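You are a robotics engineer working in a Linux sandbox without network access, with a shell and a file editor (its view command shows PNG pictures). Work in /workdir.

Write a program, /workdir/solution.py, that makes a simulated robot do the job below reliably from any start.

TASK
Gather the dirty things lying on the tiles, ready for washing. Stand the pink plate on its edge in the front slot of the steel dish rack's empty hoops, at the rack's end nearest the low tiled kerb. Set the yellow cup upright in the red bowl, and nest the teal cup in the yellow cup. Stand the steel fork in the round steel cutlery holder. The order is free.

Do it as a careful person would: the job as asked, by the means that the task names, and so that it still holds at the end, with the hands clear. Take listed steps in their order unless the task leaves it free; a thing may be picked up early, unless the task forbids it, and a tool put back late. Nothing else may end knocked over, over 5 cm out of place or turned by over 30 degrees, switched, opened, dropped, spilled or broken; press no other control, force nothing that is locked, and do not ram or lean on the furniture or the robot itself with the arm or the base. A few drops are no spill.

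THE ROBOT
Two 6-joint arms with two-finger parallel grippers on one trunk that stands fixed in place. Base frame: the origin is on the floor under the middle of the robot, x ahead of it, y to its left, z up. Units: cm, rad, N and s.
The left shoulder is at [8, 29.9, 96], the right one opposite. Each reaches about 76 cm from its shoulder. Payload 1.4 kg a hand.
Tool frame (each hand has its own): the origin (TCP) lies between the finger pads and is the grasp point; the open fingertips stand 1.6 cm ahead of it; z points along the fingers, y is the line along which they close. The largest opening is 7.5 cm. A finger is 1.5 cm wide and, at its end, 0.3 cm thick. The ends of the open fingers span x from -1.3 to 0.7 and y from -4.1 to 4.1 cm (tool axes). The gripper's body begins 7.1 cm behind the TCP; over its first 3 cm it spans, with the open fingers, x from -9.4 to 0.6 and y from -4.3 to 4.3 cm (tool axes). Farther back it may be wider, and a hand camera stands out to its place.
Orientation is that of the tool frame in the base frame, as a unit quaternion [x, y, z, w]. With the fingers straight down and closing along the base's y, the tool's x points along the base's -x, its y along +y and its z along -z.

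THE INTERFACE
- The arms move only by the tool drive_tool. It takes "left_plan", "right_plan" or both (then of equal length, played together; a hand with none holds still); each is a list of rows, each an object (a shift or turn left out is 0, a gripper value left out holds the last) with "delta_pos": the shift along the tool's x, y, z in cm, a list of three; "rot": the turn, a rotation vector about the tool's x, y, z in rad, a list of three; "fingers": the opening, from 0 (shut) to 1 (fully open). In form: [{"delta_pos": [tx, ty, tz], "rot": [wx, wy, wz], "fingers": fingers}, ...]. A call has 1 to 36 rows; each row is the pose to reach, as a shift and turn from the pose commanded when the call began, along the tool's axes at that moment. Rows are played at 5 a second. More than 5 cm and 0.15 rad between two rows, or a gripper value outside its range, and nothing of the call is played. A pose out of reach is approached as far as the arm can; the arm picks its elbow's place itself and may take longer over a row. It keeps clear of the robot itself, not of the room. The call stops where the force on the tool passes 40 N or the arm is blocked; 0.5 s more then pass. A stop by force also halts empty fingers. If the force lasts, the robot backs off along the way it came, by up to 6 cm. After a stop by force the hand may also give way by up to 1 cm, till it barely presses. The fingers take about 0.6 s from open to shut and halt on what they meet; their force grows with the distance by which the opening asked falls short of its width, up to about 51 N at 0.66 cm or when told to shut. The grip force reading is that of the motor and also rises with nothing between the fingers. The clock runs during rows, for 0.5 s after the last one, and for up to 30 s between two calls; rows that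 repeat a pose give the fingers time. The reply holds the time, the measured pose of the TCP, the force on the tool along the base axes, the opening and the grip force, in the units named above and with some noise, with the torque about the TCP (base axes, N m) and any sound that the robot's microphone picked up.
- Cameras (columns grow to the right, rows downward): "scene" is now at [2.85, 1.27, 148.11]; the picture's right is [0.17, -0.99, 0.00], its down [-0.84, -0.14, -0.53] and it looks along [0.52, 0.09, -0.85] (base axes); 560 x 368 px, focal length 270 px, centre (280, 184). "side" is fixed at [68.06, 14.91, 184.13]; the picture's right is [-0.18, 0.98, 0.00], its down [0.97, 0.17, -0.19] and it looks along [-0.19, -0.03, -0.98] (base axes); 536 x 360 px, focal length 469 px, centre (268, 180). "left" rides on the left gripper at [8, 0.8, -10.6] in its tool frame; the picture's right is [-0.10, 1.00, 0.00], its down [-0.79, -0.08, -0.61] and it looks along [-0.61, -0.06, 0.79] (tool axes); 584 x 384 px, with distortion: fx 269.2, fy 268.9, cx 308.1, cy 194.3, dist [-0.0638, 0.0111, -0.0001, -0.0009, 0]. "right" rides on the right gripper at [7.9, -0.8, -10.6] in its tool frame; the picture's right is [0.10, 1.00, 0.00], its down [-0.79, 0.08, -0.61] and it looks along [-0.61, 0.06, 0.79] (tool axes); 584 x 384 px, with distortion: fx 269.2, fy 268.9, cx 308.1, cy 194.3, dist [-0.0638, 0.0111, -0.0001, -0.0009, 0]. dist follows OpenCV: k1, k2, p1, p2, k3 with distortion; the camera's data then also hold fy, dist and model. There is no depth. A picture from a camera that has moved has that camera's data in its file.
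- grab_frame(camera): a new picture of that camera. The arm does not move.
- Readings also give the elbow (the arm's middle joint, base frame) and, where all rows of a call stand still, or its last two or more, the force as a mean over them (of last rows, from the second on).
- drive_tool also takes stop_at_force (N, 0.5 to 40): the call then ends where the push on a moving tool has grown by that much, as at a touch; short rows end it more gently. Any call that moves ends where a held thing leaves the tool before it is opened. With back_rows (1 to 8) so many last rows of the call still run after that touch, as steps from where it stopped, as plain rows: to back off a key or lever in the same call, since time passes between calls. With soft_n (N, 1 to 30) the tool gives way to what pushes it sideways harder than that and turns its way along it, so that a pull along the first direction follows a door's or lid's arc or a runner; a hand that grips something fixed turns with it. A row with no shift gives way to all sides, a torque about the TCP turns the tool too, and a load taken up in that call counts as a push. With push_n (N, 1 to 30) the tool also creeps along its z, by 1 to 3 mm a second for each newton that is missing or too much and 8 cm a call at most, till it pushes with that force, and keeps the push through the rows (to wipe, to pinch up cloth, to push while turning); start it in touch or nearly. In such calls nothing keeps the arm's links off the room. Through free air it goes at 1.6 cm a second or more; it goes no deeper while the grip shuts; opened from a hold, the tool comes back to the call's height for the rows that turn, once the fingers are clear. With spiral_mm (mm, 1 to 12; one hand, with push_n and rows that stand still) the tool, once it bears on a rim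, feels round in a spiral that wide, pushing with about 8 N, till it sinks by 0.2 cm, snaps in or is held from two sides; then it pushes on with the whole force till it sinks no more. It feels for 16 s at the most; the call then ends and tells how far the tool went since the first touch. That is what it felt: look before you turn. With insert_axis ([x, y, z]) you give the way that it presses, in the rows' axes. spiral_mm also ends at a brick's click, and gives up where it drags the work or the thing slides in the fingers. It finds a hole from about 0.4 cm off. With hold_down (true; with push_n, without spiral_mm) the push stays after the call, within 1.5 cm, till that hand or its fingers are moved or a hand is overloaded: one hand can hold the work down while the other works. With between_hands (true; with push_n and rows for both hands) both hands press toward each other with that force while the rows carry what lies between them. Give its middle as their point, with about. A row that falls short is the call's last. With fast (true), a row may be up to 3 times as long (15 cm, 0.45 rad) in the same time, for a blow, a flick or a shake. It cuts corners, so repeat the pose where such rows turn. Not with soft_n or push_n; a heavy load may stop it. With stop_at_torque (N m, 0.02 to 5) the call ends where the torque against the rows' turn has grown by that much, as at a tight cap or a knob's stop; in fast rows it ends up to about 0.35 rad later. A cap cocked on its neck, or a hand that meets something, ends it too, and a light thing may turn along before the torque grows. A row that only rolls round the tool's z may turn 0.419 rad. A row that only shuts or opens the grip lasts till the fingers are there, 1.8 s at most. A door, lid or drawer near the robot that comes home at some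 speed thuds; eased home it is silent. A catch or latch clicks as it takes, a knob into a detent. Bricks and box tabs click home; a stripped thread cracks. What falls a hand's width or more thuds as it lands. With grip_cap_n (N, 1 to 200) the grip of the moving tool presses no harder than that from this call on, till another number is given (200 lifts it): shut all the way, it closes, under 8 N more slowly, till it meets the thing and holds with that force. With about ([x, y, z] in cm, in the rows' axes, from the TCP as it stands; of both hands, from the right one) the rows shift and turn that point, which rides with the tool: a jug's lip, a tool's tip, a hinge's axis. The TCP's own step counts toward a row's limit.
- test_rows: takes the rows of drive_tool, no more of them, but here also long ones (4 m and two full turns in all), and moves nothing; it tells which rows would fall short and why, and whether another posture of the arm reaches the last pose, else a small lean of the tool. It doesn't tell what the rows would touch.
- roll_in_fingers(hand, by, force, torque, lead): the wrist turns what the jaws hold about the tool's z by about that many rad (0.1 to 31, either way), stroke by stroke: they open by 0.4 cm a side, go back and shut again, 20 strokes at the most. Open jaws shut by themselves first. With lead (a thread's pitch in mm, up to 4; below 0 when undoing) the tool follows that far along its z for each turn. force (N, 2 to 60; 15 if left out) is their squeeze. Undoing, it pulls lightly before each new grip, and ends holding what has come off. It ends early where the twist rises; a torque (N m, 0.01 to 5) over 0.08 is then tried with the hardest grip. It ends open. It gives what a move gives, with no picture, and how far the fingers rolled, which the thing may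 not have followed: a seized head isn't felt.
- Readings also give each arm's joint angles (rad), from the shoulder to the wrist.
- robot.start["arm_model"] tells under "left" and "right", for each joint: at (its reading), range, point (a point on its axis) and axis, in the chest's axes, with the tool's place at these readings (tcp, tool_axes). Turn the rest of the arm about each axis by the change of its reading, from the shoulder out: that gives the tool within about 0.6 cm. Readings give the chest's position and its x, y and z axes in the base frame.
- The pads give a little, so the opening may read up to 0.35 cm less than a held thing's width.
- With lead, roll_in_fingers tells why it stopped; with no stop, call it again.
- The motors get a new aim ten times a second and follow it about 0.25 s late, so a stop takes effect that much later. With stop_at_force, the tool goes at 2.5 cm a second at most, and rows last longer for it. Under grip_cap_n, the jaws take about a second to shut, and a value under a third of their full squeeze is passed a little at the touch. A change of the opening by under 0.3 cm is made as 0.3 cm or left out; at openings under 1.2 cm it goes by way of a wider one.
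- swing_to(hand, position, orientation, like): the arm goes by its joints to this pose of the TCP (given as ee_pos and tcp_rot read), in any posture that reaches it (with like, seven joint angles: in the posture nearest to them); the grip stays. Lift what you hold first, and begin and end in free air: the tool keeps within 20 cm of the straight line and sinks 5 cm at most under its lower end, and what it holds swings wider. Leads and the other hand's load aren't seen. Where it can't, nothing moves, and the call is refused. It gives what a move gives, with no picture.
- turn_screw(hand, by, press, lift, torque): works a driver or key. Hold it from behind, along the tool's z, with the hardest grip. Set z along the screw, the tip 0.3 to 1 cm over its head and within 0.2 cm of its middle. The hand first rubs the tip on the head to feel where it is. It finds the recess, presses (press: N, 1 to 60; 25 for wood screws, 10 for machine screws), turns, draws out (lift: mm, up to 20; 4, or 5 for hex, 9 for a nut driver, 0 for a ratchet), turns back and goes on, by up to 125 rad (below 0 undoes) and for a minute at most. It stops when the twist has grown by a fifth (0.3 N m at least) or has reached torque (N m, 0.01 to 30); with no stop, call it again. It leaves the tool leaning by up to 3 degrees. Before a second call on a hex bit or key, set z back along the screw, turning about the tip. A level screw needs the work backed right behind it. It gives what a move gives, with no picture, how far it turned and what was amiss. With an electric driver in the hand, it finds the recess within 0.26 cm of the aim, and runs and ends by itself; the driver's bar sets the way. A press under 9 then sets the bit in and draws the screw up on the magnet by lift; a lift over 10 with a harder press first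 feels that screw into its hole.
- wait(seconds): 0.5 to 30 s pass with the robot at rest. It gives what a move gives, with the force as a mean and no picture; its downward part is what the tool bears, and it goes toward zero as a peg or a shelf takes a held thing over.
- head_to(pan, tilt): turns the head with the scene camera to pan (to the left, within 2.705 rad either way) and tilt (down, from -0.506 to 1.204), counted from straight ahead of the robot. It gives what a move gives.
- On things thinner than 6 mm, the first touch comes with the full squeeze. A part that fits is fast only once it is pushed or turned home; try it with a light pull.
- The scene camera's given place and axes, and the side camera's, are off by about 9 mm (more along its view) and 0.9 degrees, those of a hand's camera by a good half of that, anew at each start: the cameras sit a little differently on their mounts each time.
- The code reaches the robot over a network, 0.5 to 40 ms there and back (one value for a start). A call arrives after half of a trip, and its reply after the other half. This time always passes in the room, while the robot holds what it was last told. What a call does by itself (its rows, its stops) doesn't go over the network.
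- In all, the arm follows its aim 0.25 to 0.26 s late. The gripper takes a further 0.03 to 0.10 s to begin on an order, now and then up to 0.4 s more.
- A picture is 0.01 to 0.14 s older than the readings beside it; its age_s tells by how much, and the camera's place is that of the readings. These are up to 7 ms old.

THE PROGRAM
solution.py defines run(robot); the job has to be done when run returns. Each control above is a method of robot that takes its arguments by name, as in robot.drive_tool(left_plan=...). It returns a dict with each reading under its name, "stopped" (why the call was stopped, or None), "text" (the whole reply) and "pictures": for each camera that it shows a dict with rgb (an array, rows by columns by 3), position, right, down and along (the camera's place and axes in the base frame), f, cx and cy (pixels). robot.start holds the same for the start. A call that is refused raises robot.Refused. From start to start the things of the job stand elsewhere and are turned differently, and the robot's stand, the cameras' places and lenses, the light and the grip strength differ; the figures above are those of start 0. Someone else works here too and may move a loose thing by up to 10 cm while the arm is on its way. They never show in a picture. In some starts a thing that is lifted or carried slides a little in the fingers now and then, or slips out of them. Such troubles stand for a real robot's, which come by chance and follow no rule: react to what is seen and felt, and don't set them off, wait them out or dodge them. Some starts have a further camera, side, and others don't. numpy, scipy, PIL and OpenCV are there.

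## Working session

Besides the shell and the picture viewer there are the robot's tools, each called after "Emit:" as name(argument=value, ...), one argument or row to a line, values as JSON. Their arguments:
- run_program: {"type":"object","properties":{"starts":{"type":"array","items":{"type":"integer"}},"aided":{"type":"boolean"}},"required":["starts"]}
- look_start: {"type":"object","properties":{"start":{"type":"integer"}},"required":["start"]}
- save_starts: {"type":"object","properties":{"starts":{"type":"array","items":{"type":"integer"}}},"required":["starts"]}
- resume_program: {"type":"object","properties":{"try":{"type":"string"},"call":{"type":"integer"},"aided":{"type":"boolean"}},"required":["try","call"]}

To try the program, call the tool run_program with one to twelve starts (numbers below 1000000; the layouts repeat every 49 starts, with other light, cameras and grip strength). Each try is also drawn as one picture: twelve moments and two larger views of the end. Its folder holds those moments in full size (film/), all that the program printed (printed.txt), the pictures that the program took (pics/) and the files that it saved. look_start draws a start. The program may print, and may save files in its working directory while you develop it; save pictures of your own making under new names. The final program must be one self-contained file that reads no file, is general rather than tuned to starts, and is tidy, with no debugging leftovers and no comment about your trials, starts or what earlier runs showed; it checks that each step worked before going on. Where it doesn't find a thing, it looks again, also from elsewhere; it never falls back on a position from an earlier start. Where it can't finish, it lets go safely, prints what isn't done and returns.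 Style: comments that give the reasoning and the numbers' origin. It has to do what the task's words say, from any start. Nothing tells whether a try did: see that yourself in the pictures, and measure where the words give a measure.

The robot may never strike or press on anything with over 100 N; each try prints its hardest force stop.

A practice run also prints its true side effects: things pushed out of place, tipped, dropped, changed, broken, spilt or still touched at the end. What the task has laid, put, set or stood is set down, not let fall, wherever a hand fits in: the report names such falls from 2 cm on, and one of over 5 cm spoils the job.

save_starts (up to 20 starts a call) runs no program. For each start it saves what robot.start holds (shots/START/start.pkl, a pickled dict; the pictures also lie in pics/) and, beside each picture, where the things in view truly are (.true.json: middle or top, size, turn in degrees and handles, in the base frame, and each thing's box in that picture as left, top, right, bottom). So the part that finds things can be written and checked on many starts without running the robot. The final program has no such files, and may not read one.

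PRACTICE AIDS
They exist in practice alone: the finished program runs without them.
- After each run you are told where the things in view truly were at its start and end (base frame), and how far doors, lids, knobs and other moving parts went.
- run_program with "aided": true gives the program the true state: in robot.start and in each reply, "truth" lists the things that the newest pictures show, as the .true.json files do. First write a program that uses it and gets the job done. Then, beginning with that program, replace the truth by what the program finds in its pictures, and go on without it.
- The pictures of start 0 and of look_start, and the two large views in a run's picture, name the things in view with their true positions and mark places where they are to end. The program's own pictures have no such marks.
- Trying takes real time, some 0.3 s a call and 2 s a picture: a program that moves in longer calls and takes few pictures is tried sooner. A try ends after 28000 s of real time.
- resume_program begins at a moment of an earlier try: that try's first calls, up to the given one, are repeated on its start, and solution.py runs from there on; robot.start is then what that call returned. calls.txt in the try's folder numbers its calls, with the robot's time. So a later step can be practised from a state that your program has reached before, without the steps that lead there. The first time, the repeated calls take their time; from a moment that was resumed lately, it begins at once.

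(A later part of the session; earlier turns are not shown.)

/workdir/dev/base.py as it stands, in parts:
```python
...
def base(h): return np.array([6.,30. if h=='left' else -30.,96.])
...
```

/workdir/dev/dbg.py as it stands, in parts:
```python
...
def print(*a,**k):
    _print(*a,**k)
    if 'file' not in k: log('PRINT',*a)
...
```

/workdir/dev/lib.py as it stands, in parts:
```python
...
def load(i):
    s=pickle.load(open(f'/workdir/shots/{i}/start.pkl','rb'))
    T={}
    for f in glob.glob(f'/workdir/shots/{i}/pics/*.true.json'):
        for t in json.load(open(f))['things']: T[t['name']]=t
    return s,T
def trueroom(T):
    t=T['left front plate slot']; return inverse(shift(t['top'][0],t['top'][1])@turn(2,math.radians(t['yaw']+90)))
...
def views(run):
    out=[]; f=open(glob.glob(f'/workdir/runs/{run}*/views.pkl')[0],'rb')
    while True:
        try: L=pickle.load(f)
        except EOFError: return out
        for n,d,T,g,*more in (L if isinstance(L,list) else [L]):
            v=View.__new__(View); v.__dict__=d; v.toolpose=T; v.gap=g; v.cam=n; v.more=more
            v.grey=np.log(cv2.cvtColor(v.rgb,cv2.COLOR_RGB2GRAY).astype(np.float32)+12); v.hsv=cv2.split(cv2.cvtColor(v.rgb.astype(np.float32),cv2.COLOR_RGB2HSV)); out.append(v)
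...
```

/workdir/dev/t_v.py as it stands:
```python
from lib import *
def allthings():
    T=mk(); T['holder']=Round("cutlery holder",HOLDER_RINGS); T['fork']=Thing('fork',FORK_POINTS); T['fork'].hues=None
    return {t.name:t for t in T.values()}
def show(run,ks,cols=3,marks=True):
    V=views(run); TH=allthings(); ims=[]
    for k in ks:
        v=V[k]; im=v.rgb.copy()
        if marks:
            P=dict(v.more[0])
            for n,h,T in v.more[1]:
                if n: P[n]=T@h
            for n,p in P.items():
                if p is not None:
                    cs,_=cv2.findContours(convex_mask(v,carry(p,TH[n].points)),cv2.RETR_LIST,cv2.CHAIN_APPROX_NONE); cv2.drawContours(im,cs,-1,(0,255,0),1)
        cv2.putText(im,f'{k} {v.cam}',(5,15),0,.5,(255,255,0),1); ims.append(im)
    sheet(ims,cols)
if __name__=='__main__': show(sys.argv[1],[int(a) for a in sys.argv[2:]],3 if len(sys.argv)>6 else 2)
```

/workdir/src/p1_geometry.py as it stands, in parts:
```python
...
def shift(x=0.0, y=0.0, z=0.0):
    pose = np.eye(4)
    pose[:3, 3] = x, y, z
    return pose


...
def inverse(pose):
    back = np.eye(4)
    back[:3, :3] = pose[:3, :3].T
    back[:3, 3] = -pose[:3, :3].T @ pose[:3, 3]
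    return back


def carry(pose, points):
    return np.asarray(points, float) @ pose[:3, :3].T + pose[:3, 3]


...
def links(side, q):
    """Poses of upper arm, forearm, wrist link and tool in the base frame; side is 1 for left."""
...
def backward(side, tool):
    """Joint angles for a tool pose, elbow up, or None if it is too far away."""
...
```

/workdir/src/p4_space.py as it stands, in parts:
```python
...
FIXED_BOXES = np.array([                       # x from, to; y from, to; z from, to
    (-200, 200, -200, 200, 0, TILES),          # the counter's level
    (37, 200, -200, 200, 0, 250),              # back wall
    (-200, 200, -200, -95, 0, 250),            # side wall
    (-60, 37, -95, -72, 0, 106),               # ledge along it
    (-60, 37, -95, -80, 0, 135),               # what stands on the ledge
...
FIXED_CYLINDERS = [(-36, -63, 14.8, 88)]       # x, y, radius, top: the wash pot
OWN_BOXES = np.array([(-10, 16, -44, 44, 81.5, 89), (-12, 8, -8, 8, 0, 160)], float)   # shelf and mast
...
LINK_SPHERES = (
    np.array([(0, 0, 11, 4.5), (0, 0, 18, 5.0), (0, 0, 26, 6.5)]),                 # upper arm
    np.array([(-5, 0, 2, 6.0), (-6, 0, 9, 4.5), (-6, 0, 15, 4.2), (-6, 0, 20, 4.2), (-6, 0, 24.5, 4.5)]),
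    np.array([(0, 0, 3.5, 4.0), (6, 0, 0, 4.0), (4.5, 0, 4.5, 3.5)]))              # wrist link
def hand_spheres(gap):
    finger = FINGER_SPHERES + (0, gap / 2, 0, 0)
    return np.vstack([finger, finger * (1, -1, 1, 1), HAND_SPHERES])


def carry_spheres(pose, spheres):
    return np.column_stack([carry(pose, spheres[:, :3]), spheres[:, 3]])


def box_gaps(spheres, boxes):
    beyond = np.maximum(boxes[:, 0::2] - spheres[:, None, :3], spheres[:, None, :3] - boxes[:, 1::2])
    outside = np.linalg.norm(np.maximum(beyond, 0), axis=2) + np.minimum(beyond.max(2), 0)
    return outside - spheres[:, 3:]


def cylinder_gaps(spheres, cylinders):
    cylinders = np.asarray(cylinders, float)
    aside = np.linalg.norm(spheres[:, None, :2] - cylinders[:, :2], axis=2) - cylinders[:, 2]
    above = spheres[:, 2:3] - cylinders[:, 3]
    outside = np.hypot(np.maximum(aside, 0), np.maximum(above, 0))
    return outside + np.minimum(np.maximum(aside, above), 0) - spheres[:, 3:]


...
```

View /workdir/m0.png

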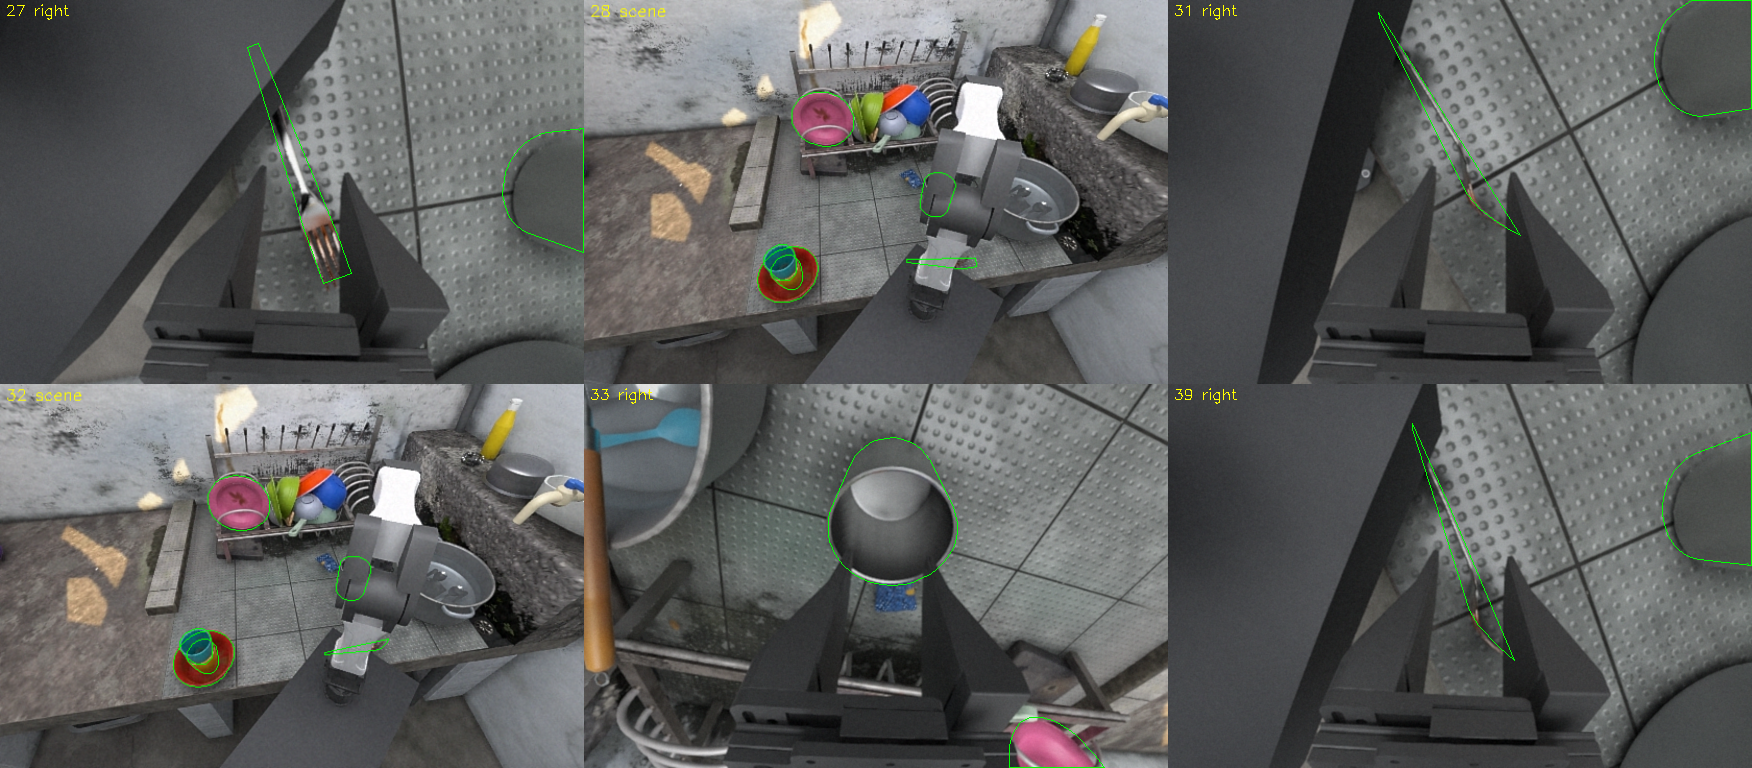

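```bash
cd /workdir/dev && cat fake.py t_34.py t_shelf.py; grep -n "drive_tool" ../runs/017_start34/calls.txt | sed -n 1,3p | cut -c1-300; cat > t_a.py <<'E'
from lib import *
V=views('017_start34'); s,T=load(34); base=trueroom(T)
for k,down in ((27,6.9),(31,5.1),(35,5.3),(39,6.1)):
    tool=shift(z=-down)@V[k].toolpose
    print(k,'tool z axis',tool[:3,2],'x axis',tool[:3,0],'pos',tool[:3,3])
    hs=carry_spheres(tool,hand_spheres(3.9))
    g=box_gaps(carry_spheres(inverse(base),hs),OWN_BOXES)[:,0]; i=g.argmin(); print('  shelf',g[i],hand_spheres(3.9)[i],carry(inverse(base),hs[i,:3]))
    g=box_gaps(hs,FIXED_BOXES); print('  boxes',g.min(0), 'lowest',[(hand_spheres(3.9)[i].tolist(),round(g[i,0],1)) for i in np.argsort(g[:,0])[:12:2]])
    q=backward(-1,inverse(base)@tool); *fr,_=links(-1,q)
    arm=np.vstack([carry_spheres(base@f,s) for f,s in zip(fr,LINK_SPHERES)])
    print('  q',q,'arm-shelf',box_gaps(carry_spheres(inverse(base),arm),OWN_BOXES)[:,0],'\n  arm boxes',box_gaps(arm,FIXED_BOXES).min(0),'cyl',cylinder_gaps(np.vstack([arm,hs]),FIXED_CYLINDERS).min())
E
python3 t_a.py
```

```text
from lib import *
import lib
class FakeRobot:
    """ideal kinematic robot"""
    class Refused(Exception): pass
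    def __init__(s,st): s.start=st; s.r=dict(st); s.rows=0; s.calls=0
    def drive_tool(s,left_plan=None,right_plan=None,**k):
        h,sd,rows=('left',1,left_plan) if left_plan else ('right',-1,right_plan)
        T=forward(sd,np.delete(s.r[h+'_joint angles'],2)); prev=T; s.r=dict(s.r); s.calls+=1
        for r in rows:
            P=T@twist(np.r_[r.get('delta_pos',[0]*3),r.get('rot',[0]*3)]); d=apart(P,prev); assert d[0]<5 and d[1]<.15,d; prev=P; s.rows+=1
            if 'fingers' in r: s.r[h+'_finger_gap']=max(.7,7.5*r['fingers']); s.r[h+'_grasp_force']=20
        s.r[h+'_joint angles']=np.insert(backward(sd,P),2,0); s.r['stopped']=None
        return s.r
    def head_to(s,**k): return s.r
def fakejob(i,cls=None):
    s,T=load(i); lib.fit_hand_camera=lambda v,g:(v.pose,1)
    j=(cls or Job)(FakeRobot(s)); j.base=trueroom(T); j.T=T
    for th,ns in ((j.plate,['pink plate']),(j.bowl,['red bowl','dirty bowl']),(j.yellow,['yellow cup']),(j.teal,['teal cup']),(j.holder,['steel spoon holder','spoon holder'])):
        t=T[[n for n in ns if n in T][0]]; c=carry(j.base,t.get('centre') or t['top']); th.pose=shift(c[0],c[1],75)
    t=T['fork']; j.fork.pose=j.base@shift(t['centre'][0],t['centre'][1],75)@turn(2,t['yaw']*DEG)
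    return j
from fake import *
V=views('012_start34'); j=fakejob(34); a=j.arms[1]
T=shift(z=-6.2)@V[35].toolpose; q=a.posture(T); print(q, j.base[:3,3], math.atan2(j.base[1,0],j.base[0,0])/DEG)
h,l=a.spheres(q,3.2); print(l); print(h[-14:]); print(box_gaps(l,FIXED_BOXES).min(0)); print(cylinder_gaps(l,FIXED_CYLINDERS).T); print(box_gaps(carry_spheres(inverse(j.base),h),OWN_BOXES).min(0))
from fake import *
V=views('012_start34'); j=fakejob(34); ims=[]
for k in (35,38):
    v=V[k]; im=v.rgb.copy()
    for z,c in ((90,(0,255,0)),(86,(255,255,0)),(82,(255,0,0)),(78,(0,0,255))):
        P=[(x,-44,z) for x in np.linspace(-10,17,60)]+[(17,y,z) for y in np.linspace(-44,-20,40)]
        for p in v.project(carry(j.base,P)): cv2.circle(im,tuple(np.round(p).astype(int).tolist()),1,c,-1)
    ims.append(np.clip(im*1.5,0,255).astype(np.uint8))
sheet(ims,2)
2:2 5.6 s drive_tool
3:3 8.5 s drive_tool
5:5 11.0 s drive_tool
27 tool z axis [ 0.13  0.47 -0.87] x axis [0.2  0.85 0.49] pos [-52.91 -31.54  77.07]
  shelf 0.8974895807060124 [  8.7   0.  -11.7   2.8] [  9.63 -46.69  91.53]
  boxes [ 0.45 85.86 47.86 24.86 32.86 24.61 56.28 37.36 45.41 28.34 56.1  51.76 50.52 42.86 76.86 34.95 24.08  8.9 ] lowest [([-0.15, -2.1, 1.15, 0.5], np.float64(0.5)), ([-0.7, -2.25, -0.3, 1.0], np.float64(0.9)), ([-3.0, -2.25, -2.5, 1.0], np.float64(1.7)), ([-6.0, -2.25, -5.0, 1.0], np.float64(2.4)), ([-0.6, -2.65, -2.5, 1.1], np.float64(2.8)), ([-7.8, -2.95, -7.5, 1.6], np.float64(3.1))]
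  q [-1.88  0.57  2.3   0.68  1.25  0.59] arm-shelf [11.74 17.12 22.37 23.35 19.5  15.42 12.54 10.61  8.37 11.76 12.88] 
  arm boxes [ 7.99 86.71 42.83 19.83 27.83 17.13 60.93 38.21 55.14 32.62 63.52 59.65 58.65 43.71 77.71 41.54 20.67  3.83] cyl 4.299662890691369
31 tool z axis [ 0.3   0.4  -0.87] x axis [0.49 0.72 0.5 ] pos [-52.73 -34.79  78.85]
  shelf 2.1464970471831406 [-1.   -3.75 -7.5   1.6 ] [  0.89 -47.75  84.79]
  boxes [ 2.23 86.17 46.46 23.46 31.46 23.59 59.54 37.91 47.38 29.25 56.7  52.68 51.28 43.17 77.17 35.18 24.99  8.61] lowest [([-0.15, -2.1, 1.15, 0.5], np.float64(2.2)), ([-0.7, -2.25, -0.3, 1.0], np.float64(2.7)), ([-3.0, -2.25, -2.5, 1.0], np.float64(3.5)), ([-6.0, -2.25, -5.0, 1.0], np.float64(4.2)), ([-0.6, -2.65, -2.5, 1.1], np.float64(4.6)), ([-7.8, -2.95, -7.5, 1.6], np.float64(4.8))]
  q [-2.04  0.49  2.32  0.67  1.17  0.8 ] arm-shelf [12.2  17.87 23.42 24.25 20.14 15.71 12.38  9.89  7.38 10.03 11.42] 
  arm boxes [10.13 91.33 40.99 17.99 25.99 17.29 61.56 42.83 58.21 38.   65.71 60.92 60.47 48.33 82.33 45.14 24.77  2.85] cyl 7.091930514936733
35 tool z axis [ 0.28  0.41 -0.87] x axis [0.48 0.72 0.49] pos [-52.87 -34.66  78.71]
  shelf 2.133127216258481 [-1.   -3.75 -7.5   1.6 ] [  0.86 -47.73  84.73]
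  boxes [ 2.13 86.13 46.4  23.4  31.4  23.53 59.45 37.86 47.27 29.39 56.65 52.62 51.22 43.13 77.13 35.12 25.01  8.45] lowest [([-0.15, -2.1, 1.15, 0.5], np.float64(2.1)), ([-0.7, -2.25, -0.3, 1.0], np.float64(2.6)), ([-3.0, -2.25, -2.5, 1.0], np.float64(3.4)), ([-6.0, -2.25, -5.0, 1.0], np.float64(4.1)), ([-0.6, -2.65, -2.5, 1.1], np.float64(4.5)), ([-7.8, -2.95, -7.5, 1.6], np.float64(4.8))]
  q [-2.03  0.5   2.31  0.68  1.18  0.79] arm-shelf [12.15 17.79 23.31 24.17 20.1  15.72 12.44 10.02  7.53 10.22 11.59] 
  arm boxes [ 9.97 91.09 40.95 17.95 25.95 17.13 61.56 42.59 58.15 37.75 65.66 60.87 60.41 48.09 82.09 45.07 24.53  2.71] cyl 6.8555995976752495
39 tool z axis [ 0.25  0.43 -0.87] x axis [0.41 0.77 0.5 ] pos [-51.88 -31.62  77.82]
  shelf 1.0034653490758543 [-1.   -3.75 -7.5   1.6 ] [  3.38 -46.6   83.79]
  boxes [ 1.22 85.41 48.87 25.87 33.87 25.34 56.15 37.05 44.85 28.27 54.77 50.51 49.23 42.41 76.41 33.54 25.32 10.18] lowest [([-0.15, -2.1, 1.15, 0.5], np.float64(1.2)), ([-0.7, -2.25, -0.3, 1.0], np.float64(1.7)), ([-3.0, -2.25, -2.5, 1.0], np.float64(2.5)), ([-6.0, -2.25, -5.0, 1.0], np.float64(3.2)), ([-0.6, -2.65, -2.5, 1.1], np.float64(3.6)), ([-7.8, -2.95, -7.5, 1.6], np.float64(3.8))]
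  q [-1.93  0.5   2.39  0.6   1.17  0.8 ] arm-shelf [12.18 17.84 23.37 23.92 19.64 15.07 11.61  9.03  6.6   9.85 10.95] 
  arm boxes [ 9.06 88.72 43.59 20.59 28.59 18.63 61.01 40.22 56.06 34.46 64.6  60.15 59.66 45.72 79.72 42.63 22.82  4.62] cyl 6.339433646815994
```

View /workdir/runs/017_start34/film/09_266s.png

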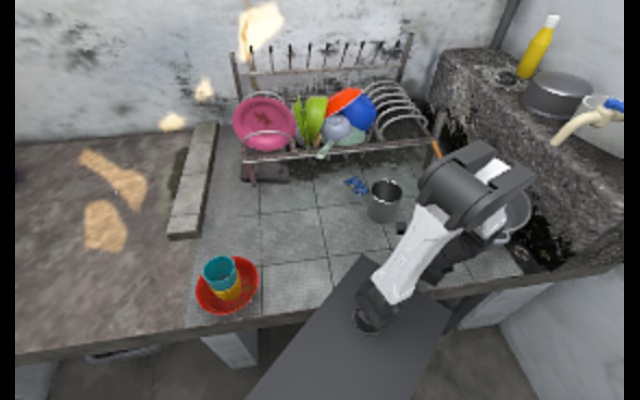

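```bash
cd /workdir && for r in 7 39 14 36; do echo "=== $r"; grep -v "^!\(stand_fork\|move_fork\|lift\|set_yellow\|reach_for\)" runs/017_start$r/log.txt | grep -B9 "^PRINT [fyp]" | cut -c1-175; grep "TRUE fork" runs/017_start$r/log.txt | cut -c1-150; done
```

```text
=== 7
     -> [-53.88 -23.85  75.  ] 68
   t=173.9 right 5 rows at [-53.99 -23.31  78.59] err [-0.44 -0.28 -0.05] 0.8 deg F [-1.1 -2.   1.1] gap 3.08 0.1 slack 0.78  
   t=174.7 right 1 rows at [-53.44 -22.9   78.58] err [ 0.11  0.12 -0.06] 0.3 deg F [-2.2 -1.5  1.2] gap 3.08 0.0 slack 0.78  
   t=176.0 right 4 rows at [-53.21 -22.65  76.73] err [0.34 0.38 0.68] 0.9 deg F [-1.1 -0.3  7.3] gap 3.08 0.0 slack 0.86  
   t=177.9 fingers 0 -> 1.31 25.2 [-53.45 -22.55  76.68] F [2.3 3.1 7.5]  
>lift right fork 
   t=179.4 right 5 rows at [-53.63 -23.07  80.59] err [-0.18 -0.52 -1.09] 0.9 deg F [-0.5  0.6 -3.6] gap 1.28 23.8 slack 0.70  
   t=180.8 right 4 rows at [-43.98 -20.65  81.33] err [0.02 0.46 0.68] 1.3 deg F [-3.9 -3.4  0.7] gap 1.28 23.5 slack 0.66  
   t=182.7 right 7 rows at [-43.81 -20.91  78.54] err [0.19 0.2  2.2 ] 0.6 deg F [-0.6  0.3 -1.3] gap 0.0 43.0 slack 0.73 stopped in row 5 (right hand): the held thing left th
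PRINT fork: the right arm was stopped: stopped in row 5 (right hand): the held thing left the tool; the commanded pose is now the measured one
      TRUE fork [-54.26 -24.95  76.1 ] tilt 0 yaw 68 [75.0, 77.2] 
      TRUE fork [-40.34 -22.66  75.2 ] tilt 175 yaw 81 [73.2, 77.2] 
      TRUE fork [-29.98 -26.13  98.4 ] tilt 106 yaw -1 [88.7, 108.0]   IN HAND est-true [0.59 1.09 0.53] est tilt 105
      TRUE fork [-28.66 -26.57  82.7 ] tilt 127 yaw -1 [74.3, 91.1] 
=== 39
   t=147.2 right 25 rows at [-43.67 -20.94  85.06] err [-0.32 -0.01 -0.23] 1.0 deg F [ 1.5 -0.7 -0.5] gap 2.54 0.1 slack 0.21  
  look 20 right sd 0.17
   t=150.3 right 12 rows at [-36.65 -10.28  89.42] err [0.04 0.02 0.3 ] 1.1 deg F [-6.6 -3.7 -1.8] gap 2.54 0.0 slack 0.64  
  look 21 right sd 0.11
>reach_for right fork 
   t=154.6 right 19 rows at [-53.27 -26.03  83.45] err [-0.14  0.08 -0.05] 0.6 deg F [ 0.8  1.1 -1.5] gap 4.13 0.0 slack 0.47  
  look 22 right sd 0.18
>refit  fork
!refit: the fork is not where it was
PRINT fork: the fork is not where it was
--
  look 27 right sd 0.12
>refit  fork
     -> [-44.46 -12.14  75.  ] -27
   t=206.3 right 5 rows at [-45.98 -10.85  78.74] err [0.28 0.39 0.14] 0.5 deg F [-0.1 -2.   2.4] gap 3.02 0.0 slack 0.47  
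   t=207.0 right 1 rows at [-46.23 -11.13  78.53] err [ 0.03  0.1  -0.08] 0.3 deg F [ 0.4  3.3 -1. ] gap 3.02 0.1 slack 0.47  
   t=208.3 right 4 rows at [-46.19 -11.27  76.75] err [ 0.07 -0.04  0.74] 0.3 deg F [-1.9 -2.   5.5] gap 3.02 0.1 slack 0.47  
   t=210.4 fingers 0 -> 0.73 38.0 [-46.16 -11.22  76.75] F [-0.7  0.6  5.8]  
>lift right fork 
   t=212.4 right 5 rows at [-46.37 -11.73  80.38] err [-0.21 -0.51 -1.36] 1.4 deg F [-0.2  0.2 -0.1] gap 0.0 33.5 slack 0.47 stopped in row 5 (right hand): the held thing left
PRINT fork: the right arm was stopped: stopped in row 5 (right hand): the held thing left the tool; the commanded pose is now the measured one
--
   t=241.6 right 31 rows at [-45.22 -12.5   83.42] err [-0.02 -0.19 -0.19] 0.6 deg F [-1.3 -1.8  1.3] gap 3.1 0.0 slack 0.38  
  look 30 right sd 0.10
>refit  fork
     -> [-45.6  -12.18  75.  ] -25
   t=243.4 right 5 rows at [-47.45 -11.11  78.68] err [-0.03  0.23  0.08] 0.7 deg F [ 0.7 -1.4  1.1] gap 3.1 0.1 slack 0.46  
   t=244.7 right 4 rows at [-47.44 -11.32  76.78] err [-0.01  0.02  0.78] 0.8 deg F [-1.1  0.   5.3] gap 3.08 0.1 slack 0.47  
   t=246.8 fingers 0 -> 0.78 34.6 [-47.39 -11.31  76.78] F [-1.3 -0.2  5.8]  
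>lift right fork 
   t=248.7 right 5 rows at [-47.42 -11.66  80.44] err [-0.03 -0.35 -1.33] 1.0 deg F [-0.8 -0.5  0.1] gap 0.0 30.3 slack 0.47 stopped in row 5 (right hand): the held thing left
PRINT fork: the right arm was stopped: stopped in row 5 (right hand): the held thing left the tool; the commanded pose is now the measured one
--
     red bowl ([-49.6, 11.3, 75.5], 0, 0) 
     teal cup ([-48.6, 12.7, 80.5], -2, 0) PLACED
     yellow cup ([-49.6, 11.3, 76.0], 0, 0) PLACED
     pink plate ([1.6, -0.2, 94.4], 5, 60) 
     cutlery holder ([-30.6, -29.0, 75.0], 0, 0) 
     fork ([-28.7, -30.6, 84.1], 140, 75) PLACED
>rack_plate
>draw_plate  
!rack_plate: no arm can take the pink plate and bring it to its place
PRINT pink plate: no arm can take the pink plate and bring it to its place
      TRUE fork [-54.6  -23.84  76.1 ] tilt 0 yaw 86 [75.0, 77.2] 
      TRUE fork [-46.35 -11.8   76.1 ] tilt 0 yaw -29 [75.0, 77.2] 
      TRUE fork [-46.89 -12.27  76.1 ] tilt 0 yaw -26 [75.0, 77.2] 
      TRUE fork [-30.67 -29.67  98.9 ] tilt 78 yaw 145 [89.1, 108.7]   IN HAND est-true [ 1.21 -0.09 -0.47] est tilt 75
      TRUE fork [-30.53 -29.95  83.3 ] tilt 59 yaw 142 [74.4, 92.2] 
=== 14
>reach_for left fork 
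   t=196.3 left 32 rows at [-43.83 -21.59  83.51] err [ 0.01  0.2  -0.09] 0.3 deg F [-5.1  9.7  0.7] gap 3.04 0.0 slack 0.32  
  look 20 left sd 0.12
>refit  fork
     -> [-43.91 -22.19  75.  ] 61
   t=198.2 left 5 rows at [-44.63 -24.04  78.58] err [ 0.27 -0.1  -0.03] 0.9 deg F [ 1.  -0.9  1.1] gap 3.04 0.0 slack 0.36  
   t=198.9 left 1 rows at [-44.87 -23.87  78.55] err [ 0.03  0.07 -0.06] 0.5 deg F [-2.6  7.3 -0.2] gap 3.04 0.2 slack 0.35  
   t=200.3 left 4 rows at [-44.87 -24.28  76.85] err [ 0.03 -0.34  0.84] 0.7 deg F [-1.2  5.2  4.3] gap 3.04 0.0 slack 0.38  
   t=202.4 fingers 0 -> 0.0 14.2 [-45.12 -24.    76.8 ] F [-0.1  0.4  3.5]  
PRINT fork: the fingers missed the fork
      TRUE fork [-46.77 -32.19  76.1 ] tilt 0 yaw 35 [75.0, 77.2] 
      TRUE fork [-43.17 -21.39  76.1 ] tilt 0 yaw 62 [75.0, 77.2] 
      TRUE fork [-41.11 -27.13  76.1 ] tilt 0 yaw 63 [75.0, 77.2] 
      TRUE fork [-28.89 -24.29  97.4 ] tilt 83 yaw 167 [87.6, 107.3]   IN HAND est-true [-0.71 -0.48  0.6 ] est tilt 75
      TRUE fork [-28.7  -23.68  83.3 ] tilt 59 yaw 181 [74.4, 92.2] 
=== 36
   t=24.6 right 12 rows at [-27.36 -11.02  87.74] err [-0.16 -0.01  0.04] 0.7 deg F [-9.4 -5.6 -0.3] gap 4.0 0.0 slack 0.54  
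      TRUE yellow cup [-22.29 -13.13  79.  ] tilt 0 yaw -90 [75.0, 83.0] 
  look 5 right sd 0.16
>refit  yellow cup
     -> [-24.16 -13.07  75.42] 6
   t=25.6 right 2 rows at [-26.92 -10.96  85.96] err [-0.06 -0.11  0.15] 0.2 deg F [-7.5 -4.2 -0.3] gap 4.0 0.1 slack 0.54  
   t=26.8 right 3 rows at [-26.46 -10.47  83.13] err [0.4  0.37 0.51] 0.4 deg F [-0.3 -0.5  2.7] gap 4.0 0.1 slack 0.55  
   t=27.5 right 1 rows at [-26.91 -10.83  82.25] err [-0.05  0.02 -0.37] 0.3 deg F [-4.9 -2.  -0.1] gap 4.0 0.1 slack 0.57  
   t=30.1 fingers 0 -> 0.0 29.0 [-27.02 -10.84  82.23] F [-3.  -2.1  0.2]  
PRINT yellow cup: the fingers missed the yellow cup
      TRUE fork [-46.82 -34.23  76.1 ] tilt 0 yaw -11 [75.0, 77.2] 
      TRUE fork [-42.9  -12.58  76.1 ] tilt 0 yaw 149 [75.0, 77.2] 
      TRUE fork [-27.57 -30.79  99.7 ] tilt 79 yaw 174 [89.9, 109.6]   IN HAND est-true [-0.94  0.44 -0.16] est tilt 76
      TRUE fork [-26.96 -31.09  83.3 ] tilt 59 yaw 180 [74.4, 92.2] 
```

```bash
cd /workdir && for r in runs/017_* runs/014_*; do echo "== $r"; grep "IN HAND\|  held \[" $r/log.txt | grep -v fork | cut -c1-190; done; cat dev/e_fork2.py; ls runs
```

```text
== runs/017_start14
      TRUE yellow cup [-51.09   4.2   88.3 ] tilt 1 yaw 6 [84.2, 92.4]   IN HAND est-true [-0.26 -0.    0.58] est tilt 1
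     held [ 2.54 -3.2   6.81] [-0.38 -0.03 -0.93] [-0.79 -0.51  0.34]
      TRUE teal cup [-50.9    4.51  90.9 ] tilt 2 yaw -144 [86.7, 95.1]   IN HAND est-true [-0.46 -0.15  0.61] est tilt 1
     held [1.67 3.25 7.42] [-0.25  0.02 -0.97] [ 0.52  0.85 -0.12]
      TRUE pink plate [-33.88  -6.72  79.8 ] tilt 2 yaw -95 [77.6, 82.1]   IN HAND est-true [-0.7  -0.59  1.09] est tilt 1
     held [-0.23  1.17  9.06] [-0.03  0.91 -0.42] [-0.01 -0.42 -0.91]
      TRUE pink plate [ -4.67   0.5  104.9 ] tilt 126 yaw 124 [91.8, 118.1]   IN HAND est-true [-0.6  -0.79  0.42] est tilt 124
     held [0.16 0.69 9.49] [-0.04  0.93 -0.37] [-0.02 -0.37 -0.93]
== runs/017_start20
      TRUE yellow cup [-51.16  -5.29  88.6 ] tilt 4 yaw -176 [84.3, 93.0]   IN HAND est-true [ 0.06 -1.16  0.29] est tilt 1
     held [ 4.69 -2.8   5.49] [-0.62 -0.04 -0.79] [-0.77  0.24  0.59]
      TRUE teal cup [-51.5   -5.65  91.1 ] tilt 0 yaw -4 [87.0, 95.1]   IN HAND est-true [ 0.59 -1.14  0.71] est tilt 1
     held [2.   3.32 7.25] [-0.26  0.01 -0.96] [-0.25  0.96  0.08]
      TRUE pink plate [-26.28   6.36  80.5 ] tilt 2 yaw 89 [78.3, 82.8]   IN HAND est-true [ 0.11 -1.05 -0.01] est tilt 1
     held [ 0.28 -1.71  8.64] [-0.02 -0.88 -0.47] [-0.    0.47 -0.88]
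      TRUE pink plate [ -6.43   0.36 107.7 ] tilt 125 yaw -144 [95.2, 120.1]   IN HAND est-true [ 0.32 -0.73 -0.08] est tilt 125
     held [ 0.32 -1.68  8.82] [-0.03 -0.89 -0.46] [-0.01  0.46 -0.89]
== runs/017_start34
      TRUE yellow cup [-51.15  12.93  88.9 ] tilt 1 yaw -84 [84.8, 93.0]   IN HAND est-true [ 0.34 -0.49  0.16] est tilt 1
     held [ 2.56 -3.21  6.79] [-0.36 -0.02 -0.93] [-0.81 -0.49  0.32]
      TRUE teal cup [-50.16  12.88  91.6 ] tilt 2 yaw -59 [87.4, 95.8]   IN HAND est-true [ 0.37 -0.66 -0.02] est tilt 1
     held [ 2.05 -3.11  6.96] [-0.3  -0.03 -0.95] [ 0.    1.   -0.03]
      TRUE pink plate [-27.06   6.93  80.5 ] tilt 2 yaw 189 [78.2, 82.7]   IN HAND est-true [-0.09 -0.96  0.47] est tilt 1
     held [-0.11  1.46  9.18] [ 0.01  0.9  -0.43] [ 0.01 -0.43 -0.9 ]
      TRUE pink plate [ -6.69  -0.03 108.  ] tilt 125 yaw -114 [95.0, 121.0]   IN HAND est-true [ 0.54 -0.37 -0.72] est tilt 125
     held [-0.26  1.14  9.26] [-0.    0.91 -0.43] [ 0.01 -0.43 -0.9 ]
== runs/017_start36
      TRUE yellow cup [-46.76   8.17  88.  ] tilt 4 yaw -178 [83.7, 92.3]   IN HAND est-true [-1.24  1.    0.91] est tilt 1
     held [ 4.88 -3.11  6.06] [-0.62 -0.03 -0.78] [-0.75 -0.26  0.61]
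      TRUE teal cup [-46.76   8.47  90.4 ] tilt 1 yaw -109 [86.3, 94.5]   IN HAND est-true [-1.1   0.97  1.05] est tilt 1
     held [ 1.65 -3.43  7.94] [-0.23 -0.02 -0.97] [-0.94  0.27  0.22]
      TRUE pink plate [-24.1    3.85  77.6 ] tilt 9 yaw 4 [73.6, 81.5]   IN HAND est-true [-1.19  0.22  1.52] est tilt 4
     held [ 0.16 -0.17  8.29] [ 0.07 -0.9  -0.44] [ 0.    0.44 -0.9 ]
      TRUE pink plate [ -3.83  -1.39 105.  ] tilt 132 yaw 65 [92.9, 117.1]   IN HAND est-true [-1.64  1.13  1.44] est tilt 130
     held [ 0.09 -0.85  8.6 ] [ 0.04 -0.93 -0.37] [-0.03  0.37 -0.93]
== runs/017_start39
      TRUE yellow cup [-50.92  11.51  88.4 ] tilt 2 yaw -11 [84.2, 92.5]   IN HAND est-true [2.03 0.11 1.13] est tilt 1
     held [ 2.91 -3.12  6.94] [-0.39 -0.03 -0.92] [-0.79 -0.5   0.35]
      TRUE teal cup [-50.54  11.66  90.8 ] tilt 1 yaw -79 [86.7, 94.8]   IN HAND est-true [1.55 0.41 0.78] est tilt 1
     held [2.3  3.26 7.19] [-0.31  0.01 -0.95] [0.01 1.   0.01]
      TRUE pink plate [-27.49   4.81  80.1 ] tilt 2 yaw -90 [77.9, 82.2]   IN HAND est-true [ 0.76 -0.3   0.89] est tilt 1
     held [0.67 0.79 8.71] [ 0.01  0.89 -0.47] [ 0.   -0.47 -0.89]
      TRUE pink plate [ -6.57   0.41 105.9 ] tilt 127 yaw 115 [92.9, 118.9]   IN HAND est-true [ 1.36 -0.7   0.93] est tilt 125
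     held [0.01 1.39 9.14] [-0.02  0.9  -0.43] [ 0.03 -0.43 -0.9 ]
== runs/017_start7
      TRUE yellow cup [-51.48   4.19  87.3 ] tilt 1 yaw -10 [83.3, 91.4]   IN HAND est-true [0.8  1.02 1.37] est tilt 1
     held [ 2.58 -3.13  7.24] [-0.34 -0.02 -0.94] [-0.91 -0.25  0.33]
      TRUE teal cup [-51.12   5.01  91.6 ] tilt 3 yaw -138 [87.3, 95.9]   IN HAND est-true [0.52 0.78 0.39] est tilt 2
     held [ 1.59 -3.63  6.97] [-0.28  0.05 -0.96] [-0.91  0.32  0.28]
      TRUE pink plate [-38.73  -6.18  81.6 ] tilt 14 yaw -64 [76.9, 86.4]   IN HAND est-true [0.67 1.49 0.85] est tilt 13
     held [-0.08 -1.12  7.96] [ 0.02 -0.92 -0.4 ] [-0.01  0.4  -0.92]
      TRUE pink plate [ -5.84  -3.09 106.6 ] tilt 128 yaw -65 [93.7, 119.4]   IN HAND est-true [-0.44  2.26  0.89] est tilt 130
     held [ 0.44 -1.21  8.38] [ 0.01 -0.91 -0.41] [-0.01  0.41 -0.91]
== runs/014_start16
      TRUE yellow cup [-50.96   1.18  88.7 ] tilt 1 yaw -124 [84.6, 92.7]   IN HAND est-true [0.75 0.96 0.32] est tilt 1
     held [ 3.65 -3.3   6.17] [-0.52 -0.01 -0.85] [-0.85 -0.01  0.52]
      TRUE teal cup [-50.25   1.24  91.3 ] tilt 0 yaw -163 [87.3, 95.3]   IN HAND est-true [0.66 0.87 0.11] est tilt 1
     held [1.89 3.46 6.76] [-0.29 -0.03 -0.96] [ 0.23  0.97 -0.1 ]
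      TRUE pink plate [-28.78   6.26  80.8 ] tilt 2 yaw -104 [78.6, 83.0]   IN HAND est-true [0.63 0.69 0.33] est tilt 2
     held [-0.06 -1.64  8.64] [ 0.04 -0.88 -0.47] [ 0.02  0.47 -0.88]
      TRUE pink plate [ -6.95  -1.68 106.6 ] tilt 125 yaw 73 [93.9, 119.4]   IN HAND est-true [0.98 0.86 0.54] est tilt 125
     held [-0.21 -1.59  8.98] [ 0.01 -0.88 -0.48] [ 0.02  0.48 -0.88]
== runs/014_start34
      TRUE yellow cup [-51.08  12.85  89.  ] tilt 1 yaw -87 [84.9, 93.2]   IN HAND est-true [ 0.24 -0.63  0.05] est tilt 1
     held [ 2.37 -3.23  6.72] [-0.35 -0.02 -0.94] [-0.81 -0.49  0.31]
      TRUE teal cup [-50.17  12.6   91.6 ] tilt 2 yaw -64 [87.4, 95.7]   IN HAND est-true [ 0.33 -0.55 -0.15] est tilt 1
     held [ 1.99 -3.33  6.9 ] [-0.31 -0.01 -0.95] [ 0.02  1.   -0.01]
      TRUE pink plate [-27.     6.72  79.9 ] tilt 4 yaw 188 [77.1, 82.7]   IN HAND est-true [-0.26 -0.96  0.84] est tilt 2
     held [-0.3   0.93  9.39] [ 0.    0.91 -0.41] [ 0.   -0.41 -0.91]
      TRUE pink plate [ -7.03   0.34 107.7 ] tilt 126 yaw -112 [94.8, 120.7]   IN HAND est-true [ 0.77 -0.47 -0.48] est tilt 125
     held [-0.2   0.89  9.41] [-0.01  0.92 -0.4 ] [-0.01 -0.4  -0.92]
== runs/014_start63
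      TRUE yellow cup [-50.97   4.68  88.7 ] tilt 1 yaw 73 [84.6, 92.8]   IN HAND est-true [-0.17 -0.26  0.26] est tilt 1
     held [ 3.53 -3.25  6.03] [-0.51 -0.01 -0.86] [-0.61  0.71  0.35]
      TRUE teal cup [-50.47   4.89  91.3 ] tilt 1 yaw -153 [87.2, 95.4]   IN HAND est-true [-0.39 -0.58  0.1 ] est tilt 1
     held [1.71 3.24 6.95] [-0.26  0.01 -0.97] [ 0.27  0.96 -0.06]
      TRUE pink plate [-33.82  -7.35  81.4 ] tilt 4 yaw -98 [78.9, 83.9]   IN HAND est-true [-0.24 -1.01  0.26] est tilt 1
     held [0.22 1.86 8.89] [-0.06  0.87 -0.49] [ 0.   -0.49 -0.87]
      TRUE pink plate [ -5.35   0.16 106.6 ] tilt 125 yaw 115 [93.5, 119.8]   IN HAND est-true [ 0.14 -0.59  0.28] est tilt 125
     held [0.36 1.81 8.94] [-0.07  0.87 -0.49] [-0.01 -0.49 -0.87]
== runs/014_start66
      TRUE yellow cup [-49.67   7.22  88.8 ] tilt 3 yaw -201 [84.5, 93.0]   IN HAND est-true [-1.28 -0.78  0.29] est tilt 1
     held [ 3.59 -2.85  6.09] [-0.49 -0.04 -0.87] [-0.77  0.49  0.41]
      TRUE teal cup [-50.73   6.97  91.4 ] tilt 1 yaw -191 [87.3, 95.5]   IN HAND est-true [-0.88 -0.82  0.43] est tilt 1
     held [1.7  3.42 7.16] [-0.27  0.01 -0.96] [ 0.24  0.97 -0.06]
      TRUE pink plate [-24.95  -3.13  80.2 ] tilt 2 yaw -83 [77.9, 82.5]   IN HAND est-true [-1.27 -0.81  0.66] est tilt 2
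     held [ 0.02 -1.36  8.97] [ 0.02 -0.9  -0.43] [ 0.01  0.43 -0.9 ]
      TRUE pink plate [ -4.84   1.03 106.8 ] tilt 124 yaw -29 [94.8, 118.8]   IN HAND est-true [-1.52 -1.06  0.33] est tilt 124
     held [ 0.02 -1.2   9.21] [ 0.   -0.9  -0.43] [-0.02  0.43 -0.9 ]
== runs/014_start69
      TRUE yellow cup [-50.76  -6.53  88.4 ] tilt 3 yaw -167 [84.2, 92.7]   IN HAND est-true [-0.49 -0.19  0.36] est tilt 1
     held [ 4.87 -2.95  5.39] [-0.65 -0.03 -0.76] [-0.57  0.68  0.46]
      TRUE teal cup [-50.33  -7.28  91.3 ] tilt 1 yaw 4 [87.2, 95.5]   IN HAND est-true [-0.23 -0.03  0.24] est tilt 1
     held [1.82 3.58 6.79] [-0.29 -0.03 -0.96] [-0.26  0.97  0.05]
      TRUE pink plate [-25.66   5.27  80.3 ] tilt 3 yaw 89 [77.9, 82.7]   IN HAND est-true [-0.75 -0.14  0.42] est tilt 2
     held [ 0.14 -1.49  8.91] [ 0.04 -0.9  -0.44] [ 0.01  0.44 -0.9 ]
      TRUE pink plate [ -5.84  -0.27 108.  ] tilt 125 yaw -150 [96.0, 120.0]   IN HAND est-true [-0.34 -0.21 -0.31] est tilt 125
     held [-0.15 -1.28  9.08] [ 0.04 -0.9  -0.43] [ 0.01  0.43 -0.9 ]
== runs/014_start71
      TRUE yellow cup [-49.61   1.53  88.7 ] tilt 3 yaw 19 [84.5, 92.9]   IN HAND est-true [0.34 1.64 0.3 ] est tilt 1
     held [3.66 3.16 5.97] [-0.52  0.03 -0.85] [-0.19  0.97  0.15]
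      TRUE teal cup [-49.24   1.19  91.2 ] tilt 2 yaw -25 [87.1, 95.3]   IN HAND est-true [0.67 2.17 0.4 ] est tilt 1
     held [1.91 2.87 6.84] [-0.32  0.06 -0.94] [ 0.49  0.86 -0.11]
      TRUE pink plate [-30.37   4.76  81.1 ] tilt 4 yaw -90 [78.7, 83.6]   IN HAND est-true [ 0.47  2.15 -0.38] est tilt 1
     held [ 0.15 -1.89  8.5 ] [-0.   -0.87 -0.49] [-0.    0.49 -0.87]
      TRUE pink plate [ -5.7   -2.63 106.8 ] tilt 125 yaw 53 [93.7, 120.0]   IN HAND est-true [0.43 2.47 0.13] est tilt 125
     held [-0.   -1.78  8.66] [-0.01 -0.87 -0.49] [-0.01  0.49 -0.87]
== runs/014_start80
      TRUE yellow cup [-48.67  10.12  88.  ] tilt 0 yaw -55 [84.0, 92.1]   IN HAND est-true [-0.74 -1.86  0.79] est tilt 1
     held [ 2.66 -3.26  6.98] [-0.37 -0.01 -0.93] [-0.8  -0.5   0.33]
      TRUE teal cup [-47.78   9.79  91.2 ] tilt 2 yaw 63 [87.0, 95.3]   IN HAND est-true [-1.14 -1.37  0.2 ] est tilt 1
     held [1.97 3.22 6.87] [-0.3   0.02 -0.95] [-0.03  1.    0.03]
      TRUE pink plate [-26.08   6.86  79.7 ] tilt 2 yaw 86 [77.4, 82.0]   IN HAND est-true [-1.13 -1.74  0.52] est tilt 3
     held [-0.18  1.32  8.8 ] [ 0.04  0.89 -0.45] [-0.01 -0.45 -0.89]
      TRUE pink plate [ -5.63   2.57 106.7 ] tilt 130 yaw -35 [94.8, 118.6]   IN HAND est-true [-0.96 -2.24  0.56] est tilt 130
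     held [-0.19  1.4   9.02] [ 0.03  0.9  -0.44] [-0.01 -0.44 -0.9 ]
== runs/014_start9
      TRUE yellow cup [-47.49   5.95  88.2 ] tilt 2 yaw -159 [84.0, 92.3]   IN HAND est-true [-1.53  0.99  0.87] est tilt 1
     held [ 4.   -3.2   6.63] [-0.51 -0.02 -0.86] [-0.83  0.26  0.49]
      TRUE teal cup [-46.9    5.78  91.2 ] tilt 1 yaw 43 [87.1, 95.3]   IN HAND est-true [-1.72  1.04  0.53] est tilt 1
     held [ 2.07 -3.51  7.19] [-0.34 -0.01 -0.94] [-0.9  -0.28  0.33]
      TRUE pink plate [-29.88  -2.4   81.2 ] tilt 3 yaw -13 [78.6, 83.8]   IN HAND est-true [-1.68  1.02 -0.08] est tilt 0
     held [-0.48  1.97  8.84] [-0.    0.86 -0.51] [ 0.   -0.51 -0.86]
      TRUE pink plate [ -4.1   -1.69 106.1 ] tilt 125 yaw 57 [92.8, 119.3]   IN HAND est-true [-1.09  1.36  0.16] est tilt 125
     held [-0.44  1.98  8.81] [-0.01  0.86 -0.51] [ 0.   -0.51 -0.86]

_TR={}
_tl=tlog
def tlog(job,*names,r=None):
    r=r or job.robot.grab_frame(camera='side')
    for t in r.get('truth',[]):
        if t['name']=='fork': _TR['fork']=t
    _tl(job,*names,r=r)
def truepose(job):
    t=_TR['fork']; L=job.base@shift(t['centre'][0],t['centre'][1],TILES)@turn(2,t['yaw']*DEG)
    h=carry(inverse(L),carry(job.base,t['handles'][0])) if t.get('handles') else None
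    k=0 if t['tilt']<40 else 1 if t['tilt']>140 else 2 if h[1]>0 else 3
    R=FORK_RESTS[k]; c=carry(R,(0,0,1.1)); log('TRUEREST',k,t,h)
    return L@shift(-c[0],-c[1])@R
def _exp(self):
    fork=self.fork; rng=np.random.default_rng(int(abs(self.robot.start['head pan, tilt'][0]*1e4)))
    _refit=Job.refit
    def refit(s,v,th):
        if th is not fork: _refit(s,v,th)
    Job.refit=refit; off=np.zeros(3)
    for n in range(7):
        try:
            for a in self.arms: self.park(a)
            views=[self.overview()]; self.robot.grab_frame(camera='scene'); fork.pose=truepose(self)
            for _ in range(2): views+=filter(None,[self.look_at(fork.pose[:2,3],views)])
            fork.pose=truepose(self)
            if abs(_TR['fork']['centre'][2]-76)>1: break
            # truth in the room frame is off by the error of the base estimate: take it from the teal cup
            if n==0:
                p,sc=search_fork(views[-1],self.things[:-1]); off=(p-fork.pose)[:3,3]*(1,1,0); log('OFF',off,sc)
            fork.pose=shift(*off)@fork.pose; rest=inverse(level(fork.pose))@fork.pose; takes=[]
            for arm in self.arms:
                ob=self.obstacles(arm,(fork,))
                for x,f,tl in itertools.product((-5,-2,.5,4.5,7.5),(1,-1),range(-45,31,15)):
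                    g=fork_grip(rest,x,f,tl*DEG); takes.append((self.taking(arm,fork.pose,g,ob),arm,g))
            arm,g=easiest(takes,fork); self.park(self.other(arm)); self.calibrate(arm,[fork.pose@g.hold]); self.take_fork(arm,g); self.tried=[]
            for _ in range(3000):
                T=shift(-41+rng.normal()*1.5,-14+rng.normal()*3,rng.uniform(86,95))@pointing(rng.uniform(0,6.3),rng.uniform(.3,1.5),rng.uniform(0,6.3)); q=arm.posture(T)
                if slack(q)>.15 and arm.clearance(q,self.obstacles(arm))>3: break
            arm.travel(q); self.let_go(arm,6); self.robot.wait(seconds=1.); fork.pose=None
            arm.glide(shift(z=8)@arm.tool())
        except Trouble as tr:
            print('exp',tr); self.recover()
    raise _Done
class _Done(BaseException): pass
Job.rack_plate=_exp
_run3=run
def run(robot):
    try: _run3(robot)
    except _Done: pass
004_start1
005_start27
005_start36
005_start39
005_start7
006_start25
007_start1
008_start1
009_start25
010_start1
011_start2
011_start3
011_start8
012_start0
012_start12
012_start13
012_start34
012_start36
012_start7
013_start1
013_start2
013_start4
013_start5
013_start6
013_start7
014_start16
014_start34
014_start63
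014_start66
014_start69
014_start71
014_start80
014_start9
015_start14
015_start20
015_start31
015_start9
016_start14
016_start20
016_start31
016_start57
017_start14
017_start20
017_start34
017_start36
017_start39
017_start7
```

```bash
cd /workdir/dev && python3 t_v.py 017_start36 3 4 5 6; head -50 ../runs/017_start36/log.txt | cut -c1-170
```

```text
>survey
   t=5.8 left 12 rows at [-61.28  41.52 102.29] err [-0.12 -0.12 -0.02] 0.4 deg F [ 0.9 -0.8 -0.2] gap 7.5 0.1 slack 0.08  
   t=8.1 right 9 rows at [-49.11 -48.06 102.14] err [ 0.02  0.11 -0.18] 0.3 deg F [ 3.7 -1.2  2.3] gap 7.5 0.1 slack 0.09  
      TRUE pink plate [-24.61   4.35  76.7 ] tilt 0 yaw 8 [75.0, 78.5] 
      TRUE yellow cup [-23.68 -13.94  79.  ] tilt 0 yaw -90 [75.0, 83.0] 
      TRUE teal cup [-37.27 -14.91  79.  ] tilt 0 yaw -56 [75.0, 83.0] 
      TRUE fork [-46.82 -34.23  76.1 ] tilt 0 yaw -11 [75.0, 77.2] 
      TRUE steel spoon holder [-28.76 -31.11  80.8 ] tilt 0 yaw 179 [75.0, 86.5] 
      TRUE red bowl [-47.67   9.06  78.2 ] tilt 0 yaw -99 [75.0, 81.5] 
  overview 0
     red bowl ([-48.7, 9.5, 75.0], 1, 0) 
     teal cup ([-38.2, -14.4, 75.0], -14, 0) 
     yellow cup ([-24.5, -13.3, 75.0], 5, 0) 
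     pink plate ([-25.7, 4.9, 75.0], -2, 0) 
     cutlery holder ([-29.4, -30.6, 75.0], 0, 0) 
     fork ([-47.6, -33.6, 75.0], -12, 0) 
>set_yellow
   t=13.4 right 16 rows at [-37.7  -14.43  90.98] err [ 0.03 -0.33  0.5 ] 0.7 deg F [0.7 0.  1. ] gap 7.5 0.2 slack 0.32  
  look 1 right sd 0.29
   t=16.2 right 8 rows at [-42.66 -11.97  92.17] err [ 0.02  0.23 -0.59] 1.1 deg F [2.7 4.  0. ] gap 7.5 0.1 slack 0.83  
  look 2 right sd 0.23
   t=19.2 right 11 rows at [-38.42 -21.75  90.98] err [ 0.09 -0.04  0.33] 1.6 deg F [-5.9 -3.2 -0.7] gap 7.5 0.0 slack 0.17  
  look 3 right sd 0.18
   t=21.6 right 7 rows at [-51.46 -25.99  96.05] err [-0.    0.21  0.23] 1.2 deg F [ 3.6 -1.3  0.4] gap 7.5 0.2 slack 0.67  
  look 4 right sd 0.20
>reach_for right yellow cup 
   t=24.6 right 12 rows at [-27.36 -11.02  87.74] err [-0.16 -0.01  0.04] 0.7 deg F [-9.4 -5.6 -0.3] gap 4.0 0.0 slack 0.54  
      TRUE yellow cup [-22.29 -13.13  79.  ] tilt 0 yaw -90 [75.0, 83.0] 
  look 5 right sd 0.16
>refit  yellow cup
     -> [-24.16 -13.07  75.42] 6
   t=25.6 right 2 rows at [-26.92 -10.96  85.96] err [-0.06 -0.11  0.15] 0.2 deg F [-7.5 -4.2 -0.3] gap 4.0 0.1 slack 0.54  
   t=26.8 right 3 rows at [-26.46 -10.47  83.13] err [0.4  0.37 0.51] 0.4 deg F [-0.3 -0.5  2.7] gap 4.0 0.1 slack 0.55  
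   t=27.5 right 1 rows at [-26.91 -10.83  82.25] err [-0.05  0.02 -0.37] 0.3 deg F [-4.9 -2.  -0.1] gap 4.0 0.1 slack 0.57  
   t=30.1 fingers 0 -> 0.0 29.0 [-27.02 -10.84  82.23] F [-3.  -2.1  0.2]  
!set_yellow: the fingers missed the yellow cup
PRINT yellow cup: the fingers missed the yellow cup
>recover
>let_go right 
   t=31.2 fingers 2.5 -> 2.51 0.0 [-26.92 -10.71  82.28] F [1.1 1.2 0.7]  
>back_out right
   t=32.7 right 5 rows at [-28.23 -12.28  86.89] err [-0.03  0.02 -1.03] 1.0 deg F [ 2.5  1.9 -1.1] gap 2.51 0.1 slack 0.57  
   t=33.7 right 1 rows at [-28.31 -12.38  87.98] err [-0.11 -0.07  0.06] 0.2 deg F [8.2 5.6 0. ] gap 2.51 0.0 slack 0.57  
>survey
   t=37.5 right 16 rows at [-48.06 -44.28 102.09] err [ 0.24 -0.36  0.1 ] 1.3 deg F [ 2.3 -1.6  2.1] gap 2.51 0.1 slack 0.09  
      TRUE yellow cup [-14.94  -9.13  79.  ] tilt 0 yaw -90 [75.0, 83.0] 
  overview 6
>look_at  
   t=43.2 left 25 rows at [-36.31  -1.57  93.99] err [0.65 0.56 0.07] 1.2 deg F [0.9 0.3 0.8] gap 7.5 0.0 slack 0.46  
  look 7 left sd 0.27
```

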